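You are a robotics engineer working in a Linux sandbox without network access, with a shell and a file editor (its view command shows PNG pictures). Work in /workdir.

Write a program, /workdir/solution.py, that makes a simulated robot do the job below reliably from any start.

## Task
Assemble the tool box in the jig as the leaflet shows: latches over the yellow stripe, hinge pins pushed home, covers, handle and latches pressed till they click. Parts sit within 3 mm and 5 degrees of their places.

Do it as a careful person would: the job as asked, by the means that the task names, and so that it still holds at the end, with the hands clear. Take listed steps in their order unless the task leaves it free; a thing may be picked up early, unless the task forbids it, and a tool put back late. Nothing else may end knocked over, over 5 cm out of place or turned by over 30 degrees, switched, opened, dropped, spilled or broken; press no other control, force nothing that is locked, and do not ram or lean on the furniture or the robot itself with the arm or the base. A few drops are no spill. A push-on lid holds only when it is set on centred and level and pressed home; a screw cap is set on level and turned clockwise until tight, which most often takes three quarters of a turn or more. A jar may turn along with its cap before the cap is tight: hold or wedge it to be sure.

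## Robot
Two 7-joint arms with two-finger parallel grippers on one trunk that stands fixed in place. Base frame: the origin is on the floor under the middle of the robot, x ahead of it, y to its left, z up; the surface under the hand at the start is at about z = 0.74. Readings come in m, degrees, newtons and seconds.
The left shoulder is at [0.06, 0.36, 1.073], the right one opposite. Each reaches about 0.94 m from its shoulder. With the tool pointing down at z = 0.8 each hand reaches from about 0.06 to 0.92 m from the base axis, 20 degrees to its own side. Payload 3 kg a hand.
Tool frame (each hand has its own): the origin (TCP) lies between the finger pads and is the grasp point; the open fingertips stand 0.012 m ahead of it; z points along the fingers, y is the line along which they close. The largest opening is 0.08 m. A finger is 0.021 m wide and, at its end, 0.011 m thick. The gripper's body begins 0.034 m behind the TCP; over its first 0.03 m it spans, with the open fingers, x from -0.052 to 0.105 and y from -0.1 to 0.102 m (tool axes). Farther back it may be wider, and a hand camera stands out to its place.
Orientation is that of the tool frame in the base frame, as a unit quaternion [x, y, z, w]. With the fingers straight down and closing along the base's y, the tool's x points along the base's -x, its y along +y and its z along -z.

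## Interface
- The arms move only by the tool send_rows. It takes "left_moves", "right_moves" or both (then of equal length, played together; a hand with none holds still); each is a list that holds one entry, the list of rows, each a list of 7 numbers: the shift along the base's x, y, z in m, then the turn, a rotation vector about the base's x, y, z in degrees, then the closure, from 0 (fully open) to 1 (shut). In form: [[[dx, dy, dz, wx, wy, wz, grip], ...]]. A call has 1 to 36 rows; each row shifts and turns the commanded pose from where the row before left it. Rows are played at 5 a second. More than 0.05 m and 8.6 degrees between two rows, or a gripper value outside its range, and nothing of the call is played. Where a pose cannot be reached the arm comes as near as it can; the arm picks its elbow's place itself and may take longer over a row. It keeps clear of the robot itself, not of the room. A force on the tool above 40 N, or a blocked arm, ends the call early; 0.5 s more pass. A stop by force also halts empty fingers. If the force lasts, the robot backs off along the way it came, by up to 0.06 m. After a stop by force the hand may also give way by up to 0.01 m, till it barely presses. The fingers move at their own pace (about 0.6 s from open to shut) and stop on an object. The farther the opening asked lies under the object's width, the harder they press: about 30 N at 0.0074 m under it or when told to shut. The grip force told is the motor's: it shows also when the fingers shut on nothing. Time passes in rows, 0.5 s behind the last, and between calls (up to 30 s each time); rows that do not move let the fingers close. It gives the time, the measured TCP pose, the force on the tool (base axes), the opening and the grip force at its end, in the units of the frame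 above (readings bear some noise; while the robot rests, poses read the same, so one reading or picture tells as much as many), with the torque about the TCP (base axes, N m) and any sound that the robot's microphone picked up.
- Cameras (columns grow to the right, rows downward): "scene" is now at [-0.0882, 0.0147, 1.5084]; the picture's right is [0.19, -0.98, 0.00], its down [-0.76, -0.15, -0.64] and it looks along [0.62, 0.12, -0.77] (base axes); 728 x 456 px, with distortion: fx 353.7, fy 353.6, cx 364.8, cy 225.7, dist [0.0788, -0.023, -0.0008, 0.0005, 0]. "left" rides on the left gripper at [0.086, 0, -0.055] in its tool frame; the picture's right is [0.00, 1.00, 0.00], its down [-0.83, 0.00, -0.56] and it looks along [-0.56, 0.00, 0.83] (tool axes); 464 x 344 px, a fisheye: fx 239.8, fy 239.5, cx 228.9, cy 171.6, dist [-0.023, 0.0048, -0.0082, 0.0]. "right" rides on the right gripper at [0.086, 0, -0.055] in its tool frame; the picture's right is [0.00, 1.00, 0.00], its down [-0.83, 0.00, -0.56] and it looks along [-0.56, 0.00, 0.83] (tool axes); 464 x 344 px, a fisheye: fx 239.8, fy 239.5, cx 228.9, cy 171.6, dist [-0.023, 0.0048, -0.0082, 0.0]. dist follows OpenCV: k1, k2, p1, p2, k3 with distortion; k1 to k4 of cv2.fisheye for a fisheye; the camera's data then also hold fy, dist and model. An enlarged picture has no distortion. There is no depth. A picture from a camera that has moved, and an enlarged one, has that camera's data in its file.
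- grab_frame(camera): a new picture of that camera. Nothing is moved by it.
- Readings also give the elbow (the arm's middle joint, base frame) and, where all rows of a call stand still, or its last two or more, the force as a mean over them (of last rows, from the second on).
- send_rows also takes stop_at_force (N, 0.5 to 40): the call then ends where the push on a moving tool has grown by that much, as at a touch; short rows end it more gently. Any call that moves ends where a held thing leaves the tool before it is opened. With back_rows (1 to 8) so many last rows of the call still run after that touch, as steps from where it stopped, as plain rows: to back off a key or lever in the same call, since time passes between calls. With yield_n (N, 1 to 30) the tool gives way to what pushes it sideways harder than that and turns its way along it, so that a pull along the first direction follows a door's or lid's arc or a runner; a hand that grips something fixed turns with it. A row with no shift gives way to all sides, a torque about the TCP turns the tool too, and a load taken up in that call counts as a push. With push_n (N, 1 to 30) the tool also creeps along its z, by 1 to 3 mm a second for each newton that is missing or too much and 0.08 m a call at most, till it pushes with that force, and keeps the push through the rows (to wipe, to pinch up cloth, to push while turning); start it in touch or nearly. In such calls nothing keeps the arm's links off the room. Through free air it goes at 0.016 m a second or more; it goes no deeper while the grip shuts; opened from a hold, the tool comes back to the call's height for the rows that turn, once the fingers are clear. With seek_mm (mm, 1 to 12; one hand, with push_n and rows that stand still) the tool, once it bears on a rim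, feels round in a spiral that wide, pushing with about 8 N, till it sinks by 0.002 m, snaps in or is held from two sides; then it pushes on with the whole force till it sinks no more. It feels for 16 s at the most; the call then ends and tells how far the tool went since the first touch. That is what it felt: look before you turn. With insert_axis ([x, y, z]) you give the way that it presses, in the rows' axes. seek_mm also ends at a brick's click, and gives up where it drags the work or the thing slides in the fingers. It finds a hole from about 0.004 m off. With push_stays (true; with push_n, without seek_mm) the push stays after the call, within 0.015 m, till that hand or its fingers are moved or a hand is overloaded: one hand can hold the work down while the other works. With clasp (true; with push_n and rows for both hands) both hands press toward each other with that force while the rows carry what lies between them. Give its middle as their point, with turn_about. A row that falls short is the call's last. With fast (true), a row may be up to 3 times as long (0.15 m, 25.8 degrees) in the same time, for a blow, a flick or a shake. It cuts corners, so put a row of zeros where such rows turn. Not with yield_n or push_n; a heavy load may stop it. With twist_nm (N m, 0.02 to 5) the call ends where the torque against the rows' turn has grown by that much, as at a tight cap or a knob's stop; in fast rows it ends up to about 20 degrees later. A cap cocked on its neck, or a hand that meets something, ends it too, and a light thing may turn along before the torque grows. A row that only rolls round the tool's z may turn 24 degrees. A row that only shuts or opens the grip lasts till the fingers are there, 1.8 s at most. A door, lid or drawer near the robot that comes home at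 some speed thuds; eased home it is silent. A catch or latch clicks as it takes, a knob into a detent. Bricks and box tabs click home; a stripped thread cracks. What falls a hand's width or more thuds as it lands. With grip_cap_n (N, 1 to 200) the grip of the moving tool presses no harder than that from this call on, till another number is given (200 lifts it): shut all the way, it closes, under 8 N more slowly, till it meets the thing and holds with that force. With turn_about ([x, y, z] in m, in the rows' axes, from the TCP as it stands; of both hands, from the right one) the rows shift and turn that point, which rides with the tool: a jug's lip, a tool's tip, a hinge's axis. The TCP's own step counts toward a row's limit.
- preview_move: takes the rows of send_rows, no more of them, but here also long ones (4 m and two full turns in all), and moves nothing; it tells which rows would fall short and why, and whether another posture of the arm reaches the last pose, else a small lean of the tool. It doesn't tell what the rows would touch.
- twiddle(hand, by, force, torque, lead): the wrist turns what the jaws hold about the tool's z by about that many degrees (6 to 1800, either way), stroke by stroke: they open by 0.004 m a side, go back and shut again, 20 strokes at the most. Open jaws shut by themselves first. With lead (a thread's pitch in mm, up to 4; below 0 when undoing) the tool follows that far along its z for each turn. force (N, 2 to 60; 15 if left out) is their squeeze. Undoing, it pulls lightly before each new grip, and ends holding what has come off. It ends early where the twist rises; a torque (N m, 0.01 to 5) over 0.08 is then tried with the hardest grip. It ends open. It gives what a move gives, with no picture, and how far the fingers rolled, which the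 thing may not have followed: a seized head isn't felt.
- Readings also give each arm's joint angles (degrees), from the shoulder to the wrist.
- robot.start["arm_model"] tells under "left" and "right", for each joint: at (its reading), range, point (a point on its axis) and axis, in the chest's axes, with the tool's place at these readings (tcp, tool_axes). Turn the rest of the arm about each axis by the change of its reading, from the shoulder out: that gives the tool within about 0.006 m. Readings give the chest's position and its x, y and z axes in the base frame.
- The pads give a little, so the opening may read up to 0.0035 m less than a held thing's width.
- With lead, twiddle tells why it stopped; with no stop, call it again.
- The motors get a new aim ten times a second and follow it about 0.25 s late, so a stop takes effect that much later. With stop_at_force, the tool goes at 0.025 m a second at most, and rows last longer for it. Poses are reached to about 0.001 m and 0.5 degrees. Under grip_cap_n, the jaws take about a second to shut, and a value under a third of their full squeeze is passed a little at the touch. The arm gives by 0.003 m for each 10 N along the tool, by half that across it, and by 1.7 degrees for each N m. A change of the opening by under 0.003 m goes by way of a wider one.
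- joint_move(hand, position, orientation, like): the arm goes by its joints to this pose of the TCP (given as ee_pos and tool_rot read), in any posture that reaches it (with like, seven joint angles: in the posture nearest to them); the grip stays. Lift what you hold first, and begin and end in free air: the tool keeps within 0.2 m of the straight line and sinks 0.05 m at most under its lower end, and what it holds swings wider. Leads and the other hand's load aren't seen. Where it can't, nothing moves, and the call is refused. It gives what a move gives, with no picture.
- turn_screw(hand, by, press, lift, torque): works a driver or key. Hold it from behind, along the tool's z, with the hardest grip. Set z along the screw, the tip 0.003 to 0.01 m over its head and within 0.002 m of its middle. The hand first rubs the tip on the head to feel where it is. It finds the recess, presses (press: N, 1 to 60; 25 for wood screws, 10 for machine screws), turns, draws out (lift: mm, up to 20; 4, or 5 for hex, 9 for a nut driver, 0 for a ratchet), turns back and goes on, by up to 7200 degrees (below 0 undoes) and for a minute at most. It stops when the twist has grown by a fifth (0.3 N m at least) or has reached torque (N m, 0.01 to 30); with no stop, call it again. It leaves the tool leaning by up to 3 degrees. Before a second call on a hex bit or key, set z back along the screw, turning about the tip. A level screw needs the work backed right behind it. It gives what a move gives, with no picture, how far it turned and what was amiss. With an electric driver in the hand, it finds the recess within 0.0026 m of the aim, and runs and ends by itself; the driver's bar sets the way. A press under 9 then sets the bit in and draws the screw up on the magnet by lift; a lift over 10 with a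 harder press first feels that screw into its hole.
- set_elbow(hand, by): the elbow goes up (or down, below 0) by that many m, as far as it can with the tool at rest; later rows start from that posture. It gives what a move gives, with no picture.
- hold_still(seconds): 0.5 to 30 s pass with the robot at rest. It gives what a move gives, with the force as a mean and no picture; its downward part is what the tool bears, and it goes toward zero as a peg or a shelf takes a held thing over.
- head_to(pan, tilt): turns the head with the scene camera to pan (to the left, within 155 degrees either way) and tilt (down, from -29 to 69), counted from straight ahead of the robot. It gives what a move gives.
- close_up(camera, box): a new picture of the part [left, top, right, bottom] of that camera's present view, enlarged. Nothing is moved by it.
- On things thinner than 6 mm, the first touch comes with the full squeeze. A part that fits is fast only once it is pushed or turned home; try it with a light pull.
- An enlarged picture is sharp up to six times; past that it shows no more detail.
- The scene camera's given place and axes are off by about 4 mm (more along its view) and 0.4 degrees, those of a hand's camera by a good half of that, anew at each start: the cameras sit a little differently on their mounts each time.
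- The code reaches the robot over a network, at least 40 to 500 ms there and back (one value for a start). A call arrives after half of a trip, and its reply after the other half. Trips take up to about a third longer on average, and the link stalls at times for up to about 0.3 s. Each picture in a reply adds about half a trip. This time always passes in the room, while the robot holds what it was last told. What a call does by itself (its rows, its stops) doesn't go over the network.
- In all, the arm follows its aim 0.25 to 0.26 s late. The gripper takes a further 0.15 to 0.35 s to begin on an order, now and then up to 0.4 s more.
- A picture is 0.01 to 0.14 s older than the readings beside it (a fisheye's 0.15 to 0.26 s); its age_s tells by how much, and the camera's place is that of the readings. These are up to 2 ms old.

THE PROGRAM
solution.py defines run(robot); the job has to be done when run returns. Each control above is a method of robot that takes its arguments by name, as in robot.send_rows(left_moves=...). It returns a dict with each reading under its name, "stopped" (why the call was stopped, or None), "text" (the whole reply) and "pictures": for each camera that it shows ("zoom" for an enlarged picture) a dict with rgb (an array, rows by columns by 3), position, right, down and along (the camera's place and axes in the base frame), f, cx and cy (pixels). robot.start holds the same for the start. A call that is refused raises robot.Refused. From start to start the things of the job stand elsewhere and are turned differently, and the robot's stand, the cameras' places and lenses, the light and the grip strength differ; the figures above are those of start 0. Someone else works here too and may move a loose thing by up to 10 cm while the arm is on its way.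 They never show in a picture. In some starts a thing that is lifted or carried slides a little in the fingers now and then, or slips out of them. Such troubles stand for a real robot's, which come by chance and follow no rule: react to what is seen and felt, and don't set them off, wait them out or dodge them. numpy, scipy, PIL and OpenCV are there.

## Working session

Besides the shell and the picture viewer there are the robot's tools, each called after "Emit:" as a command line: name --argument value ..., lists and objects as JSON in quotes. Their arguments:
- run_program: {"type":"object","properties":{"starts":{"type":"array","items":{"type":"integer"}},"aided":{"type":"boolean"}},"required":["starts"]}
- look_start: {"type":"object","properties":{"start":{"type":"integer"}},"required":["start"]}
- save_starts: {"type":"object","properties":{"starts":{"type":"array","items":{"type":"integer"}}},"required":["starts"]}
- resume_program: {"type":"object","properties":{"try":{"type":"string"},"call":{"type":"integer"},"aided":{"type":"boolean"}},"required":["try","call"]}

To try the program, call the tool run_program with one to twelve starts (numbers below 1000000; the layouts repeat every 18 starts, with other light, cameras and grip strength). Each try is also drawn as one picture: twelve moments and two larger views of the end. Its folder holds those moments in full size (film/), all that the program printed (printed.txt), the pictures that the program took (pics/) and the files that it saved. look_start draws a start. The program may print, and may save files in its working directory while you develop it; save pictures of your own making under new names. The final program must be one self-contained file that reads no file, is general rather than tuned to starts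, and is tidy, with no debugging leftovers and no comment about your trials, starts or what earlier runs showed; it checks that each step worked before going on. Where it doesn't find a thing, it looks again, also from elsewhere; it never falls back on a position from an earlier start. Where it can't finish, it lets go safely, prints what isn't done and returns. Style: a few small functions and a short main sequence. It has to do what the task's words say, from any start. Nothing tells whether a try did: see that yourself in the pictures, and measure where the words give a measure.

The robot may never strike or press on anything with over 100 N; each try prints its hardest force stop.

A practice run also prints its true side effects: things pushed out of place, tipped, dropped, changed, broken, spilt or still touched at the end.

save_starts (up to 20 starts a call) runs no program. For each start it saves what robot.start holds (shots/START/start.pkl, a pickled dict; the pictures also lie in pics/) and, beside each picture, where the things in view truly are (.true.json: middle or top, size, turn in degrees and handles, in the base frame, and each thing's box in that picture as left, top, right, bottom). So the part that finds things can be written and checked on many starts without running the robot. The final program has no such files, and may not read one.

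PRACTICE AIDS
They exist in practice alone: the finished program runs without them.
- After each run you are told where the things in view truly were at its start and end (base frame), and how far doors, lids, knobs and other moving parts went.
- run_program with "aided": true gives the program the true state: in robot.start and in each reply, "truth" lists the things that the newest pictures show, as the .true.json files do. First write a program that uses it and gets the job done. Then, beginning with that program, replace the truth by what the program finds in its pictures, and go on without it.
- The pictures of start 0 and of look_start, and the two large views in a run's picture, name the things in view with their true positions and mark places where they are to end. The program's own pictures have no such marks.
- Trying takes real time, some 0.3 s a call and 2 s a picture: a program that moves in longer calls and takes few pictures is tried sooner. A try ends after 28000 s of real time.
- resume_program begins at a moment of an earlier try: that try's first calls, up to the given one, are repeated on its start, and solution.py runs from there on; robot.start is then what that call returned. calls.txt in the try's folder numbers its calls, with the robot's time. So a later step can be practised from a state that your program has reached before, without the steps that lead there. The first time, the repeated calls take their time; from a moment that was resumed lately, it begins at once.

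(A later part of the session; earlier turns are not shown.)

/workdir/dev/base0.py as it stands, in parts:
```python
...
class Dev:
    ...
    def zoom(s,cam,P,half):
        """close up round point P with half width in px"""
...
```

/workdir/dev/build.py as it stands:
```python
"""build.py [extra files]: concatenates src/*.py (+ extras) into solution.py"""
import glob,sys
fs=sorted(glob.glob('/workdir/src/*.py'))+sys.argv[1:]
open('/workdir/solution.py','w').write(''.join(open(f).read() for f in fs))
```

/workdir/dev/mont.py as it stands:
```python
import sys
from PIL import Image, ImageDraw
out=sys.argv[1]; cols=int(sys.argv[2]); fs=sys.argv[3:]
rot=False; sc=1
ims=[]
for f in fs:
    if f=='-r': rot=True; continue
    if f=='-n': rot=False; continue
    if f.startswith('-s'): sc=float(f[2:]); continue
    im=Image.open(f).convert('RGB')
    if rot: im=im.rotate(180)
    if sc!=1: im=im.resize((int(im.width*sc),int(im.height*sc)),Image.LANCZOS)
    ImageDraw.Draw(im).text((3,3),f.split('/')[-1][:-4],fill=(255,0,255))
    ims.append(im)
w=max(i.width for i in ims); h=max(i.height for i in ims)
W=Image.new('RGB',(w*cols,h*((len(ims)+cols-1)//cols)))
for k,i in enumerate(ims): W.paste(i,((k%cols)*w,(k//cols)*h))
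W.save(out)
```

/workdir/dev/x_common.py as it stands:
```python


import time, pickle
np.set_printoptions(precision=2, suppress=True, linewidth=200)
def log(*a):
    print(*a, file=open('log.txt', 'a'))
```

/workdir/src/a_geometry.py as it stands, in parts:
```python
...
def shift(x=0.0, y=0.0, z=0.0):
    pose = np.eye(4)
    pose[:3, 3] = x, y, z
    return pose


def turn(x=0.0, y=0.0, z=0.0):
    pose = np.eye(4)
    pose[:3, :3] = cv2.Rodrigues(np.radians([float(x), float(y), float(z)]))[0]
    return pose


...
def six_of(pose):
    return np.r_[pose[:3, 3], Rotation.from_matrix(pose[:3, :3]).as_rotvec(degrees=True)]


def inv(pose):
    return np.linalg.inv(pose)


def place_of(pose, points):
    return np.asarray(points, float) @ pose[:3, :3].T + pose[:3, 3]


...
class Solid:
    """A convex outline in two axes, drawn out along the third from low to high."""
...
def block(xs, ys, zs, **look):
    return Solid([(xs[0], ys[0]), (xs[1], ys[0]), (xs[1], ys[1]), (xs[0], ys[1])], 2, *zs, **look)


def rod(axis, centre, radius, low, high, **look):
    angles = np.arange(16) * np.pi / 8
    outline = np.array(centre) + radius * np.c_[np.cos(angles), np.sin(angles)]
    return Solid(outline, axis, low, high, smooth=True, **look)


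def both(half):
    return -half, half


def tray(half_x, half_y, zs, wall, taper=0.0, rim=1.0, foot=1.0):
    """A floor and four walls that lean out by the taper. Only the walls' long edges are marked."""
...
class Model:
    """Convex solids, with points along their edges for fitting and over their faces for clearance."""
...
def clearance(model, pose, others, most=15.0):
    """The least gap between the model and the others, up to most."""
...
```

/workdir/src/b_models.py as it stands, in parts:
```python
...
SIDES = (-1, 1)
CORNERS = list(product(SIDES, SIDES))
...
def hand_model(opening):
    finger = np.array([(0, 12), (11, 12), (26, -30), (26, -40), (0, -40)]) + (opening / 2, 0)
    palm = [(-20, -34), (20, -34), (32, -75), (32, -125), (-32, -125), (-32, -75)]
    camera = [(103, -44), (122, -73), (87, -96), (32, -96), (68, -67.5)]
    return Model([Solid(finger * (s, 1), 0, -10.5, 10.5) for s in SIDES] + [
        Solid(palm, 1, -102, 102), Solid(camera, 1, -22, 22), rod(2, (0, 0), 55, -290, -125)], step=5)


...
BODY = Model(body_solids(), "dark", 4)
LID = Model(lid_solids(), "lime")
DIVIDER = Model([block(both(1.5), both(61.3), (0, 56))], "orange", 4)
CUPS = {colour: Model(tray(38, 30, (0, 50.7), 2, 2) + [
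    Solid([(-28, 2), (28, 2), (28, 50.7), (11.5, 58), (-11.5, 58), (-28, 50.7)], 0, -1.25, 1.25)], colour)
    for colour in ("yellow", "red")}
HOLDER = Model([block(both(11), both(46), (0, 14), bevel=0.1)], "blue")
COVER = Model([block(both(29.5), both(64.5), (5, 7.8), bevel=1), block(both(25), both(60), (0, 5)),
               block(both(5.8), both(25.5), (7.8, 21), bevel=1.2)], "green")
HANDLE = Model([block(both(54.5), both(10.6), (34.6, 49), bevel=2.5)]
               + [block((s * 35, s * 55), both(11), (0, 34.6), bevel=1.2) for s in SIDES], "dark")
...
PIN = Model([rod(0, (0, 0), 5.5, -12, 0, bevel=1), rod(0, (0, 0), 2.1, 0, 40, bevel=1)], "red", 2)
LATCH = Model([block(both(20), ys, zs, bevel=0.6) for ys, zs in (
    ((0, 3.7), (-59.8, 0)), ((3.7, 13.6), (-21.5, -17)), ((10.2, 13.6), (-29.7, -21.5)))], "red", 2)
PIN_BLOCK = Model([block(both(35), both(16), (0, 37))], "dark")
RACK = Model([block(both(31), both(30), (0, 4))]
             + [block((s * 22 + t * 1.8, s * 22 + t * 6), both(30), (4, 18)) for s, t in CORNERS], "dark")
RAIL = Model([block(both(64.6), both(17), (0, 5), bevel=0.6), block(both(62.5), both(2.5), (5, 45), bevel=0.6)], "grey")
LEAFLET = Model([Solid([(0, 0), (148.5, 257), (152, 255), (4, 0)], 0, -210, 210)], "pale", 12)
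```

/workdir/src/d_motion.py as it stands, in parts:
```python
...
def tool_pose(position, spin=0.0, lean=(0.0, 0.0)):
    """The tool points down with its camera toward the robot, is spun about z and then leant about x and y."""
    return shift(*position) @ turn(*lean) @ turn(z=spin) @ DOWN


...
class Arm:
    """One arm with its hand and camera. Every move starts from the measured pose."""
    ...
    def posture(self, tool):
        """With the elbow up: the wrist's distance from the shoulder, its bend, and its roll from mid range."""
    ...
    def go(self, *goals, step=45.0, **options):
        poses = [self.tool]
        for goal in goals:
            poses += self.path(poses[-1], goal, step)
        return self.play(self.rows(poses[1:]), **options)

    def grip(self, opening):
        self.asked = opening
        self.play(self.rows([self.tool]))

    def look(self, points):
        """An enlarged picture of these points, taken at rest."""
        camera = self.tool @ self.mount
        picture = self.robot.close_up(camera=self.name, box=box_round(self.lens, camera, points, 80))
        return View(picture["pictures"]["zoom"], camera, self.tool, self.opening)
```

```bash
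cd /workdir; python - <<'E'
import re
s=open('src/b_models.py').read()
s=s.replace('''tray(38, 30, (0, 50.7), 2, 2) + [
    Solid([(-28, 2), (28, 2), (28, 50.7), (11.5, 58), (-11.5, 58), (-28, 50.7)], 0, -1.25, 1.25)], colour)''','''tray(38.2, 30.2, (0, 50.4), 2, 3) + [
    Solid([(-25, 2), (25, 2), (28, 50.4), (11.5, 58.3), (-11.5, 58.3), (-28, 50.4)], 0, -1.25, 1.25)], colour)''')
s=s.replace('''PIN_BLOCK = Model([block(both(35), both(16), (0, 37))], "dark")
RACK = Model([block(both(31), both(30), (0, 4))]
             + [block((s * 22 + t * 1.8, s * 22 + t * 6), both(30), (4, 18)) for s, t in CORNERS], "dark")
''','''PIN_BLOCK = Model([block(both(35), both(16), (0, 37))], "dark")
PIN_HEADS = Model([rod(1, (s * 22, 25.8), 5.5, -31, -19, bevel=1) for s in SIDES], "red", 2)
RACK = Model([block(both(31), both(30), (0, 4))]
             + [block((s * 22 + t * 1.8, s * 22 + t * 6), both(30), (4, 18)) for s, t in CORNERS], "dark")
''')
open('src/b_models.py','w').write(s)
E
cat > src/f_kinds.py <<'E'


# ---------------------------------------------------------------- the parts, their grips and their places

X, Y, Z = np.eye(3)
UPRIGHT, HALF_TURN = np.eye(4), turn(z=180)
Grip = namedtuple("Grip", "tool width cost")


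def grips(tips, across, way, width, cost=0.0, tilts=(0, 12, 24, 36)):
    """Pinches that close across one axis and reach along the way as far as one of these tips."""
    found = []
    for tip, side, tilt in product(tips, SIDES, {s * t for t in tilts for s in SIDES}):
        tool = shift(*(np.array(tip) - way * 10.5 * np.sin(np.radians(abs(tilt)))))
        tool[:3, :3] = np.c_[np.cross(side * across, way), side * across, way]
        found.append(Grip(tool @ turn(y=tilt) @ shift(z=-12), width, cost + (tilt / 25) ** 2))
    return found


class Kind:
    """What is known of a kind of part.

    twins: the turns that leave it looking the same; rests: the ways it is laid out; lead: how far before its
    place it begins to enter; short: how far before its place the fingers let go; press: the point on which
    closed fingers then push it home."""

    def __init__(self, name, model, grips, twins, lead, rests=(UPRIGHT,), way=-Z, short=0.0, press=None):
        self.name, self.model, self.grips, self.twins, self.rests = name, model, grips, twins, rests
        self.lead, self.way, self.short, self.press = lead, way, short, press


def wall_grips(z, extra):
    """Grips on the walls of the body or the lid; those near the middle keep it level best."""
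    return [grip for s in SIDES for grip in (
        grips([(0, s * 63.5, z)], Y, -Z, 2.5) + grips([(x, s * 63.5, z) for x in both(25)], Y, -Z, 2.5, 2)
        + grips([(s * 128.5, y, z) for y in (-30, 0, 30)], X, -Z, 2.5, 12) + extra(s))]


ONE_WAY, TWO_WAYS = (UPRIGHT,), (UPRIGHT, HALF_TURN)
KINDS = {kind.name: kind for kind in (
    Kind("body", BODY, wall_grips(48, lambda s: []), ONE_WAY, 22),
    Kind("lid", LID, wall_grips(13, lambda s: grips([(s * 72.3, 0, 13)], X, -Z, 2.6, 2)), ONE_WAY, 24),
    Kind("divider", DIVIDER, grips([(0, 0, 39)], X, -Z, 3), TWO_WAYS, 68),
    *(Kind(colour + " cup", CUPS[colour], grips([(0, 0, 41)], X, -Z, 2.5), TWO_WAYS, 68) for colour in CUPS),
    Kind("pin", PIN, [grip for grip in grips([(-9, 0, -8)], Y, -Z, 11, tilts=(0,)) if grip.tool[0, 0] < 0],
         [turn(x=roll) for roll in range(0, 360, 15)], 43, way=X, short=7.5, press=(-12, 0, 0)),
    Kind("holder", HOLDER, grips([(0, 0, 5)], X, -Z, 22), TWO_WAYS, 28, short=6, press=(0, 0, 14)),
    Kind("cover", COVER, grips([(0, 0, 9.5)], X, -Z, 11.6), TWO_WAYS, 10, press=(0, 0, 21)),
    Kind("handle", HANDLE, grips([(0, 0, 32)], Y, -Z, 21.2), TWO_WAYS, 16, press=(0, 0, 49)),
    Kind("latch", LATCH, grips([(0, 1.85, -11)], Y, -Z, 3.7) + grips([(0, 1.2, -29)], X, -Y, 40), ONE_WAY, 45,
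         rests=(turn(x=90),), press=(0, 1.85, 0)))}

# The leaflet's steps: the kind of part, what it goes into, and its pose there.
STEPS = [("body", "jig", UPRIGHT),
         *(("divider", "body", shift(s * 43, 0, 2.5)) for s in SIDES),
         *((("yellow" if s < 0 else "red") + " cup", "body", shift(s * 87, -t * 31, 2.5)) for s, t in CORNERS),
         ("lid", "body", shift(z=64.6)),
         *(("pin", "body", shift(s * 125, 74.2, 80.8) @ turn(z=90 + s * 90)) for s in SIDES),
         *(("holder", "lid", shift(s * 100.8, 0, 7.5)) for s in SIDES),
         *(("cover", "lid", shift(s * 100.6, 0, 27)) for s in SIDES),
         ("handle", "lid", shift(z=7.5)),
         *(("latch", "lid", shift(s * 75.25, -79.7, 46.7)) for s in SIDES)]
E
cat > /tmp/t2.py <<'E'
exec(open('/workdir/dev/lib.py').read())
for k in KINDS.values():
    t=time.time()
    g=[round(clearance(hand_model(round(x.width+6)),x.tool,[(k.model,np.eye(4))]),1) for x in k.grips]
    print(k.name,len(k.grips),len(k.model.points),round(time.time()-t,2),g[:30])
print(len(hand_model(20).points))
E
python /tmp/t2.py
```

```text
body 168 1436 0.32 [np.float64(2.5), np.float64(2.5), np.float64(-3.5), np.float64(2.5), np.float64(2.5), np.float64(2.5), np.float64(-16.7), np.float64(2.5), np.float64(2.5), np.float64(-3.5), np.float64(2.5), np.float64(2.5), np.float64(2.5), np.float64(-16.7), np.float64(2.5), np.float64(2.5), np.float64(-3.9), np.float64(2.5), np.float64(2.5), np.float64(2.5), np.float64(-15.8), np.float64(2.5), np.float64(2.5), np.float64(2.5), np.float64(2.5), np.float64(2.5), np.float64(2.5), np.float64(0.6), np.float64(2.5), np.float64(2.5)]
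lid 196 3098 0.47 [np.float64(2.5), np.float64(2.5), np.float64(-3.0), np.float64(2.5), np.float64(2.5), np.float64(2.5), np.float64(-16.0), np.float64(2.5), np.float64(2.5), np.float64(-3.0), np.float64(2.5), np.float64(2.5), np.float64(2.5), np.float64(-16.0), np.float64(2.5), np.float64(2.5), np.float64(-3.9), np.float64(2.5), np.float64(2.5), np.float64(2.5), np.float64(-16.9), np.float64(2.5), np.float64(2.5), np.float64(2.5), np.float64(2.5), np.float64(2.5), np.float64(2.5), np.float64(0.9), np.float64(2.5), np.float64(2.5)]
divider 14 192 0.01 [np.float64(3.0), np.float64(3.0), np.float64(3.0), np.float64(3.0), np.float64(3.0), np.float64(3.0), np.float64(3.0), np.float64(3.0), np.float64(3.0), np.float64(3.0), np.float64(3.0), np.float64(3.0), np.float64(3.0), np.float64(3.0)]
yellow cup 14 462 0.01 [np.float64(2.7), np.float64(2.7), np.float64(2.7), np.float64(2.7), np.float64(2.7), np.float64(2.7), np.float64(2.7), np.float64(2.7), np.float64(2.7), np.float64(2.7), np.float64(2.7), np.float64(2.7), np.float64(2.7), np.float64(2.7)]
red cup 14 462 0.01 [np.float64(2.7), np.float64(2.7), np.float64(2.7), np.float64(2.7), np.float64(2.7), np.float64(2.7), np.float64(2.7), np.float64(2.7), np.float64(2.7), np.float64(2.7), np.float64(2.7), np.float64(2.7), np.float64(2.7), np.float64(2.7)]
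pin 1 544 0.09 [np.float64(3.0)]
holder 14 180 0.1 [np.float64(3.0), np.float64(3.0), np.float64(3.0), np.float64(3.0), np.float64(3.0), np.float64(3.0), np.float64(3.0), np.float64(3.0), np.float64(3.0), np.float64(3.0), np.float64(3.0), np.float64(3.0), np.float64(3.0), np.float64(3.0)]
cover 14 616 0.1 [np.float64(1.7), np.float64(1.7), np.float64(1.7), np.float64(1.7), np.float64(1.7), np.float64(1.7), np.float64(1.7), np.float64(1.7), np.float64(1.7), np.float64(1.7), np.float64(1.7), np.float64(1.7), np.float64(1.7), np.float64(1.7)]
handle 14 416 0.09 [np.float64(2.9), np.float64(2.9), np.float64(2.9), np.float64(2.9), np.float64(2.9), np.float64(2.9), np.float64(2.9), np.float64(2.9), np.float64(2.9), np.float64(2.9), np.float64(2.9), np.float64(2.9), np.float64(2.9), np.float64(2.9)]
latch 28 444 0.2 [np.float64(3.1), np.float64(3.1), np.float64(3.1), np.float64(3.1), np.float64(3.1), np.float64(3.1), np.float64(3.1), np.float64(3.1), np.float64(3.1), np.float64(3.1), np.float64(3.1), np.float64(3.1), np.float64(3.1), np.float64(3.1), np.float64(3.0), np.float64(3.0), np.float64(3.0), np.float64(3.0), np.float64(3.0), np.float64(3.0), np.float64(3.0), np.float64(3.0), np.float64(3.0), np.float64(3.0), np.float64(3.0), np.float64(3.0), np.float64(3.0), np.float64(3.0)]
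1373
```

```bash
cd /workdir; cat > dev/x_touch.py <<'E'

def run(robot):
    L,R=[Arm(robot,h) for h in('left','right')]
    L.go(L.home)
    R.grip(20)
    spot=(700,-520)
    for ty,tx in ((-40,0),(-55,0),(-70,0),(35,0),(50,0),(0,35)):
        rot=tool_pose((0,0,0),0 if ty<=0 else 90)@turn(y=ty)@turn(x=tx)
        if ty<0: rot=tool_pose((0,0,0),-90)@turn(y=ty)
        low=place_of(rot,hand_model(20).corners)[:,2].min()
        goal=shift(*spot,740-low)@rot
        log('posture',R.posture(goal))
        R.go(shift(z=110)@R.tool if R.tool[2,3]<900 else R.tool, shift(z=110)@goal, shift(z=40)@goal)
        R.go(shift(z=-25)@goal,step=5,stop_at_force=3)
        t=R.tool; low=place_of(t,hand_model(20).corners)[:,2].min()
        f=R.force; q=np.array(R.reply['right_torque'])
        log(ty,tx,'down in tool',t[:3,:3].T@(-Z),'support',t[2,3]-740,'model',t[2,3]-low,R.reply['stopped'],f,q)
    R.go(shift(z=150)@R.tool)
    log(R.reply['text'])
    # hand to hand
    side=[g for g in KINDS['latch'].grips if g.width==40 and g.cost==0 and g.tool[2,0]<0][0]
    for tops in [g for g in KINDS['latch'].grips if g.width<40 and g.cost==0]:
      for giver,taker in ((L,R),(R,L)):
        P=shift(500,0,920)@turn(z=0 if giver is L else 180)@turn(x=45)
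        log(giver.name,giver.posture(P@side.tool),taker.posture(P@tops.tool),(P@side.tool)[:3,2],(P@tops.tool)[:3,2], clearance(hand_model(40),side.tool,[(hand_model(16),tops.tool)],50))
    giver,taker=L,R
    P=shift(500,0,920)@turn(x=45)
    tops=min([g for g in KINDS['latch'].grips if g.width<40 and g.cost==0],key=lambda g:abs(taker.posture(P@g.tool)[2]))
    R.go(R.home); L.asked=40; R.asked=16
    L.go(P@side.tool); log(six_of(inv(P@side.tool)@L.tool),L.reply['stopped'],L.reply['left_joint angles'])
    for d in (120,80,60,40,20,10,0,-5):
        g=P@tops.tool@shift(z=-d)
        R.go(g,step=45 if d==120 else 10); log(d,six_of(inv(g)@R.tool),R.reply['stopped'],R.force,R.reply['right_joint angles'])
        if d in (60,0):
            R.look(place_of(P,LATCH.corners)); L.look(place_of(P,LATCH.corners))
    log(R.reply['text'])
    robot.close_up(camera='scene',box=[250,60,480,300])
    R.go(P@tops.tool@shift(z=-80))
E
python dev/build.py dev/x_common.py dev/x_touch.py
```

```text
(no output)
```

Emit:
run_program --starts '[0]'

```text
start 0: the program ran to its end; ended at 74 s after 33 calls; force stops 1, the hardest at 52 N; side effects: none; picture: runs/010_start0/film.png
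truly, at the start (base frame, m): tool box body middle [0.753, 0.48, 0.784], turned -99.0 degrees; small box lid middle [0.655, -0.254, 0.756], turned -103.0 degrees; divider middle [0.438, 0.287, 0.772], turned -90.0 degrees; divider middle [0.438, 0.243, 0.772], turned -90.0 degrees; parts cup middle [0.39, 0.564, 0.769], turned -149.0 degrees; parts cup middle [0.397, 0.419, 0.769], turned 24.0 degrees; parts cup middle [0.529, 0.526, 0.769], turned -91.0 degrees; parts cup middle [0.584, 0.392, 0.769], turned -51.0 degrees; hinge pin middle [0.425, 0.182, 0.765], turned -90.0 degrees; bit holder middle [0.454, -0.324, 0.747], turned -85.0 degrees; hinge pin middle [0.425, 0.138, 0.765], turned -90.0 degrees; bit holder middle [0.467, -0.165, 0.747], turned -86.0 degrees; compartment cover middle [0.431, -0.232, 0.75], turned -92.0 degrees; clip latch middle [0.369, -0.023, 0.75], turned -176.0 degrees; compartment cover middle [0.46, -0.396, 0.75], turned 94.0 degrees; clip latch middle [0.405, -0.021, 0.777], turned -90.0 degrees
truly, at the end (base frame, m): tool box body middle [0.753, 0.48, 0.784], turned -99.0 degrees; small box lid middle [0.655, -0.254, 0.756], turned -103.0 degrees; divider middle [0.438, 0.287, 0.772], turned -90.0 degrees; divider middle [0.438, 0.243, 0.772], turned -90.0 degrees; parts cup middle [0.39, 0.564, 0.769], turned -149.0 degrees; parts cup middle [0.397, 0.419, 0.769], turned 24.0 degrees; parts cup middle [0.529, 0.526, 0.769], turned -91.0 degrees; parts cup middle [0.584, 0.392, 0.769], turned -51.0 degrees; hinge pin middle [0.425, 0.182, 0.765], turned -90.0 degrees; bit holder middle [0.454, -0.324, 0.747], turned -85.0 degrees; hinge pin middle [0.425, 0.138, 0.765], turned -90.0 degrees; bit holder middle [0.467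, -0.165, 0.747], turned -86.0 degrees; compartment cover middle [0.431, -0.232, 0.75], turned -92.0 degrees; clip latch middle [0.369, -0.023, 0.75], turned -176.0 degrees; compartment cover middle [0.46, -0.396, 0.75], turned 94.0 degrees; clip latch middle [0.405, -0.021, 0.777], turned -90.0 degrees
```

```bash
cd /workdir; cat runs/010_start0/log.txt; python dev/mont.py pics/m.png 3 runs/010_start0/pics/*zoom.png
```

```text
posture (np.float64(586.0702477714769), np.float64(48.152320548896554), np.float64(-174.60915211943444))
-40 0 down in tool [0.64 0.   0.77] support 48.5 model 32.28799534067787 stopped in row 7 (right hand): the force on the tool changed by as much as was asked; the commanded pose now lies on the row's line, as far along as the tool got [-0.6  0.7  0.2] [0.03 0.02 0.03]
posture (np.float64(590.245076258663), np.float64(61.11768787106391), np.float64(177.31887761591554))
-55 0 down in tool [ 0.82 -0.    0.57] support 50.10000000000002 model 59.11139801622437 stopped in row 12 (right hand): the force on the tool changed by as much as was asked; the commanded pose now lies on the row's line, as far along as the tool got [ 0.1 -0.3 -0.3] [-0.01 -0.01 -0.01]
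posture (np.float64(595.7669441538175), np.float64(74.76403123197282), np.float64(172.89625790366404))
-70 0 down in tool [0.69 0.6  0.4 ] support 68.5 model 68.92451123335218 stopped in row 2 (right hand): the force on the tool changed by as much as was asked; the commanded pose now lies on the row's line, as far along as the tool got [-1.1 -0.2 -0.4] [ 0.01 -0.01 -0.02]
posture (np.float64(587.1581291850777), np.float64(43.874470958123986), np.float64(8.657218224206076))
35 0 down in tool [-0.57 -0.    0.82] support 15.899999999999977 model 15.89216931460146 stopped in row 10 (right hand): the force on the tool changed by as much as was asked; the commanded pose now lies on the row's line, as far along as the tool got [0.4 0.4 0.9] [ 0.    0.02 -0.01]
posture (np.float64(597.5910103024486), np.float64(55.841924708933156), np.float64(-2.644615832786343))
50 0 down in tool [-0.77  0.    0.64] support 15.800000000000068 model 15.764483696439811 stopped in row 11 (right hand): the force on the tool changed by as much as was asked; the commanded pose now lies on the row's line, as far along as the tool got [-0.4  0.6  0.4] [-0.03  0.01  0.03]
posture (np.float64(583.4351332709872), np.float64(44.43297171617734), np.float64(-80.2931352942887))
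0 35 down in tool [0.   0.57 0.82] support 39.200000000000045 model 30.4973183110759 stopped in row 8 (right hand): the force on the tool changed by as much as was asked; the commanded pose now lies on the row's line, as far along as the tool got [ 0.9 -0.8  0.1] [ 0.02 -0.04  0.01]
t: 49.9
left_ee_pos: [0.38, 0.5357, 1.1294]
left_tool_rot: [-0.174, 0.985, 0.001, -0.001]
left_force: [0.0, 0.4, -0.2]
left_torque: [0.01, -0.02, 0.02]
left_width: 0.08
left_grasp_force: 0.1
left_joint angles: [-15.9, -35.6, -10.7, 143.2, -6.7, 72.1, -2.6]
left_elbow: [-0.0579, 0.341, 1.3785]
right_ee_pos: [0.6988, -0.5181, 0.9318]
right_tool_rot: [-0.001, 0.954, -0.3, 0.001]
right_force: [-0.2, 0.9, 1.1]
right_torque: [-0.02, 0.03, -0.03]
right_width: 0.0202
right_grasp_force: 0.0
right_joint angles: [35.7, 38.1, -48.6, 106.8, -10.6, 42.6, 2.3]
right_elbow: [0.2902, -0.2726, 1.2839]
right joints allow a turn about the tool's z of: [150.0, -230.0]
chest position: [-0.0001, 0.0, 1.0729]
chest axes: [[1.0, -0.0001, 0.0001], [0.0001, 1.0, -0.0001], [-0.0001, 0.0001, 1.0]]
head pan, tilt: [10.9, 50.6]
stops so far: 1, the hardest at 52 N
left (np.float64(434.7783651356942), np.float64(37.96613269480111), np.float64(-84.71781427960906)) (np.float64(447.1133577601075), np.float64(36.4629972928933), np.float64(170.92327650111463)) [ 0.   -0.71 -0.71] [ 0.    0.71 -0.71] 9.499999999999815
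right (np.float64(434.8689181976655), np.float64(37.95444842149288), np.float64(84.70846381868978)) (np.float64(447.01467313039836), np.float64(36.47436404872577), np.float64(9.066344063713302)) [ 0.    0.71 -0.71] [-0.   -0.71 -0.71] 9.499999999999815
left (np.float64(434.7783651356942), np.float64(37.96613269480111), np.float64(-84.71781427960906)) (np.float64(447.1133577601075), np.float64(36.4629972928933), np.float64(-9.076723498885372)) [ 0.   -0.71 -0.71] [ 0.    0.71 -0.71] 9.499999999999815
right (np.float64(434.8689181976655), np.float64(37.95444842149288), np.float64(84.70846381868978)) (np.float64(447.01467313039836), np.float64(36.47436404872577), np.float64(-170.93365593628664)) [ 0.    0.71 -0.71] [-0.   -0.71 -0.71] 9.499999999999815
[-0.79  0.3  -2.43 -0.01  0.21  0.18] None [40.2, 12.2, -9.6, 133.4, 81.3, 39.5, -128.0]
120 [ 5.9   1.54 -1.19  0.08  0.36  0.03] None [ 0.4 -0.1 -0.1] [107.2, -37.7, -82.3, 144.6, 10.6, 23.4, 11.4]
80 [-2.2  -2.27 -1.73 -0.03  0.26 -0.02] None [-0.3  0.2  0.1] [119.0, -38.0, -91.7, 142.5, 11.7, 18.1, 9.7]
60 [ 0.3   1.05 -0.16 -0.03 -0.41  0.08] None [ 0.7 -0.9  0.1] [124.8, -38.4, -95.3, 142.2, 12.3, 14.2, 9.8]
40 [-1.2  -1.28  1.4  -0.03  0.13 -0.32] None [0.2 0.3 0.4] [130.6, -39.6, -100.0, 140.7, 12.0, 12.3, 9.1]
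20 [ 1.3   1.4  -0.64  0.08  0.23  0.34] None [-0.1 -0.1  0.4] [135.3, -40.2, -103.0, 139.8, 12.4, 10.1, 9.8]
10 [-0.2  -0.51  0.75 -0.03 -0.15  0.06] None [-0.3  0.2  0.6] [138.2, -41.2, -105.3, 139.1, 12.2, 8.3, 9.4]
0 [-0.3  -0.08 -0.34 -0.03 -0.15  0.06] None [ 0.7 -0.6  0.5] [140.4, -41.8, -106.9, 138.4, 12.1, 7.4, 9.4]
-5 [-0.7  -0.72 -1.74 -0.39 -0.02 -0.26] None [ 0.  -3.9  3.5] [141.0, -42.7, -107.4, 138.1, 11.9, 7.2, 8.9]
t: 72.4
left_ee_pos: [0.5015, 0.0318, 0.9088]
left_tool_rot: [0.652, 0.654, -0.27, 0.271]
left_force: [-0.2, 2.5, -4.2]
left_torque: [-0.21, 0.01, -0.02]
left_width: 0.0398
left_grasp_force: 0.1
left_joint angles: [39.9, 12.4, -9.6, 133.4, 82.0, 39.7, -128.4]
left_elbow: [0.1809, 0.2762, 1.364]
right_ee_pos: [0.5007, 0.0024, 0.9192]
right_tool_rot: [-0.002, 0.923, 0.386, 0.001]
right_force: [0.0, -3.9, 3.5]
right_torque: [0.29, 0.0, -0.01]
right_width: 0.0162
right_grasp_force: 0.0
right_joint angles: [141.0, -42.7, -107.4, 138.1, 11.9, 7.2, 8.9]
right_elbow: [0.2905, -0.4433, 1.2894]
right joints allow a turn about the tool's z of: [140.0, -280.0]
chest position: [0.0001, -0.0001, 1.0729]
chest axes: [[1.0, 0.0, -0.0001], [0.0, 1.0, 0.0], [0.0001, 0.0, 1.0]]
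head pan, tilt: [10.9, 50.6]
stops so far: 1, the hardest at 52 N
```

View /workdir/pics/m.png

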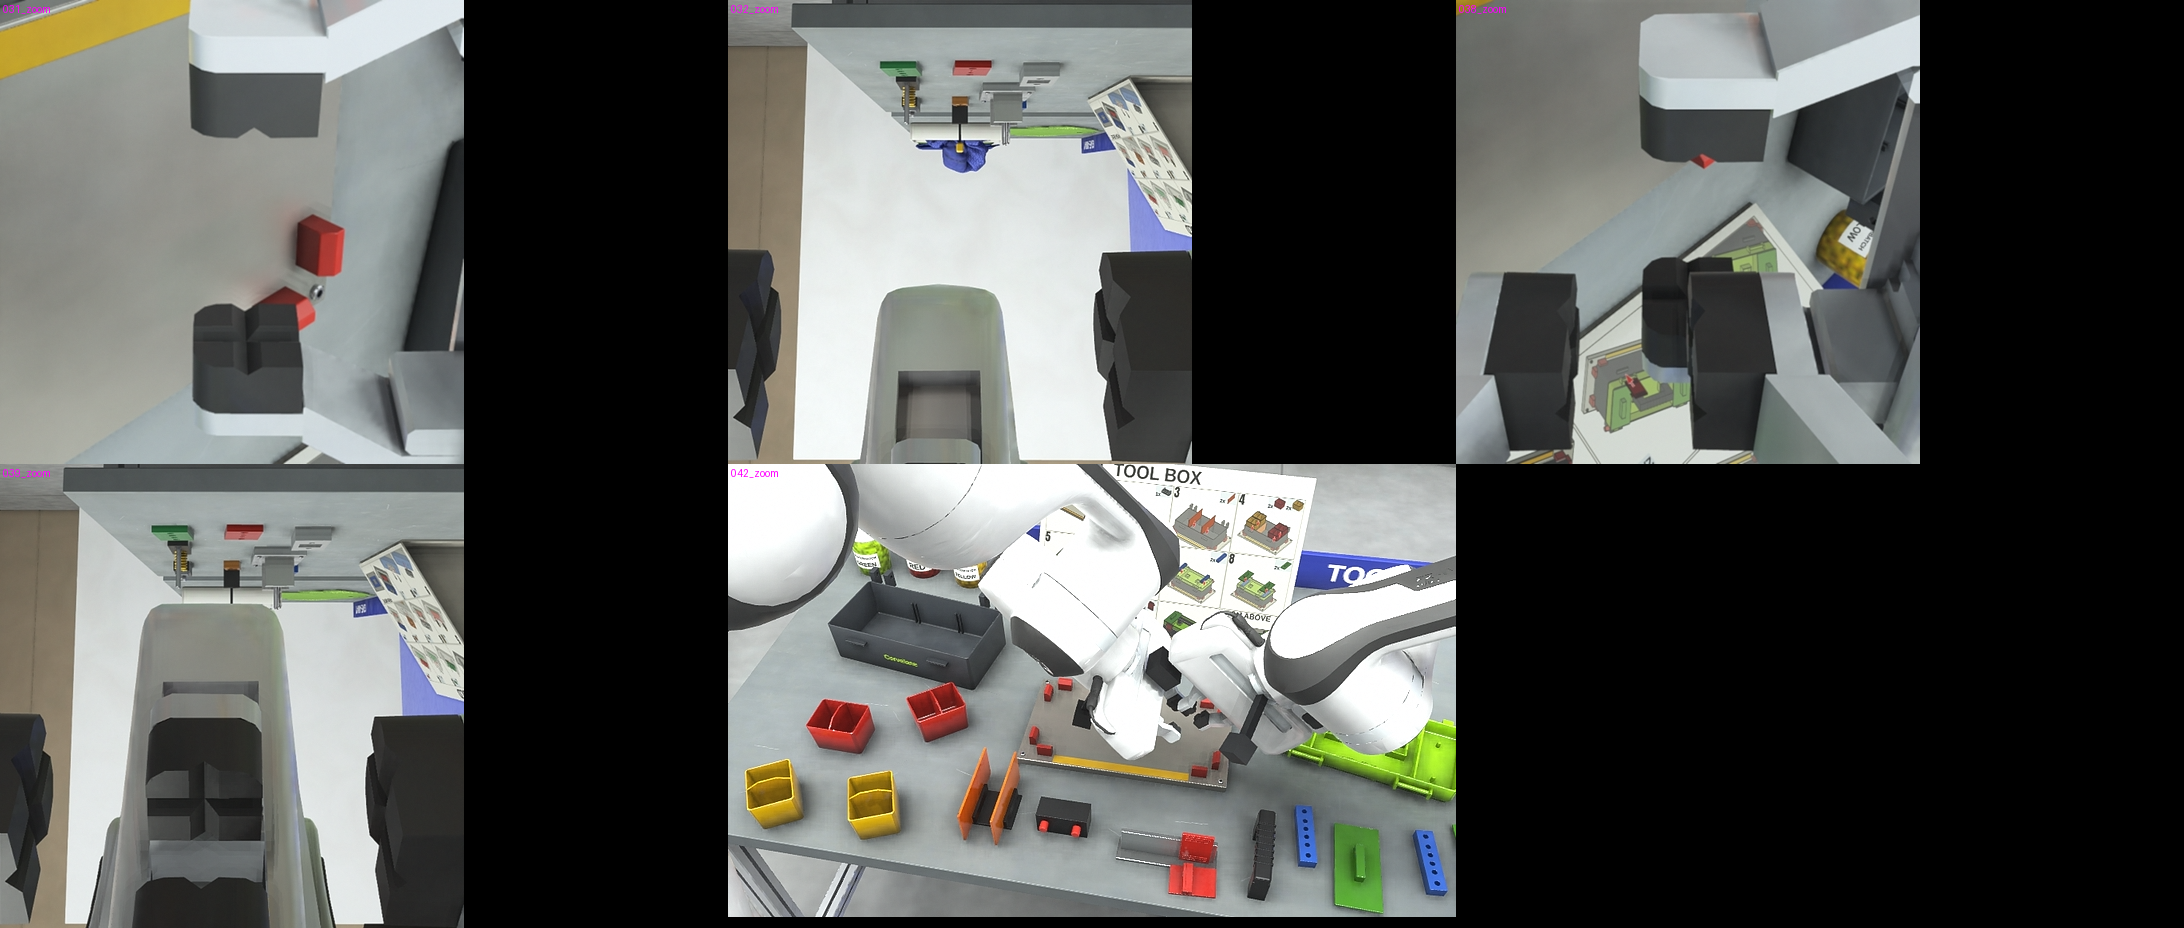

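```bash
cd /workdir; ls runs/010_start0/film; python - <<'E'
import cv2,glob,numpy as np
a=cv2.imread(sorted(glob.glob('runs/010_start0/pics/*zoom.png'))[-1])[100:330,280:620]
a=cv2.resize(a,None,fx=3,fy=3,interpolation=cv2.INTER_CUBIC)
cv2.imwrite('pics/m.png',a)
E
```

```text
00_0s.png
01_9s.png
02_17s.png
03_24s.png
04_32s.png
05_38s.png
06_46s.png
07_53s.png
08_60s.png
09_67s.png
10_73s.png
11_74s.png
```

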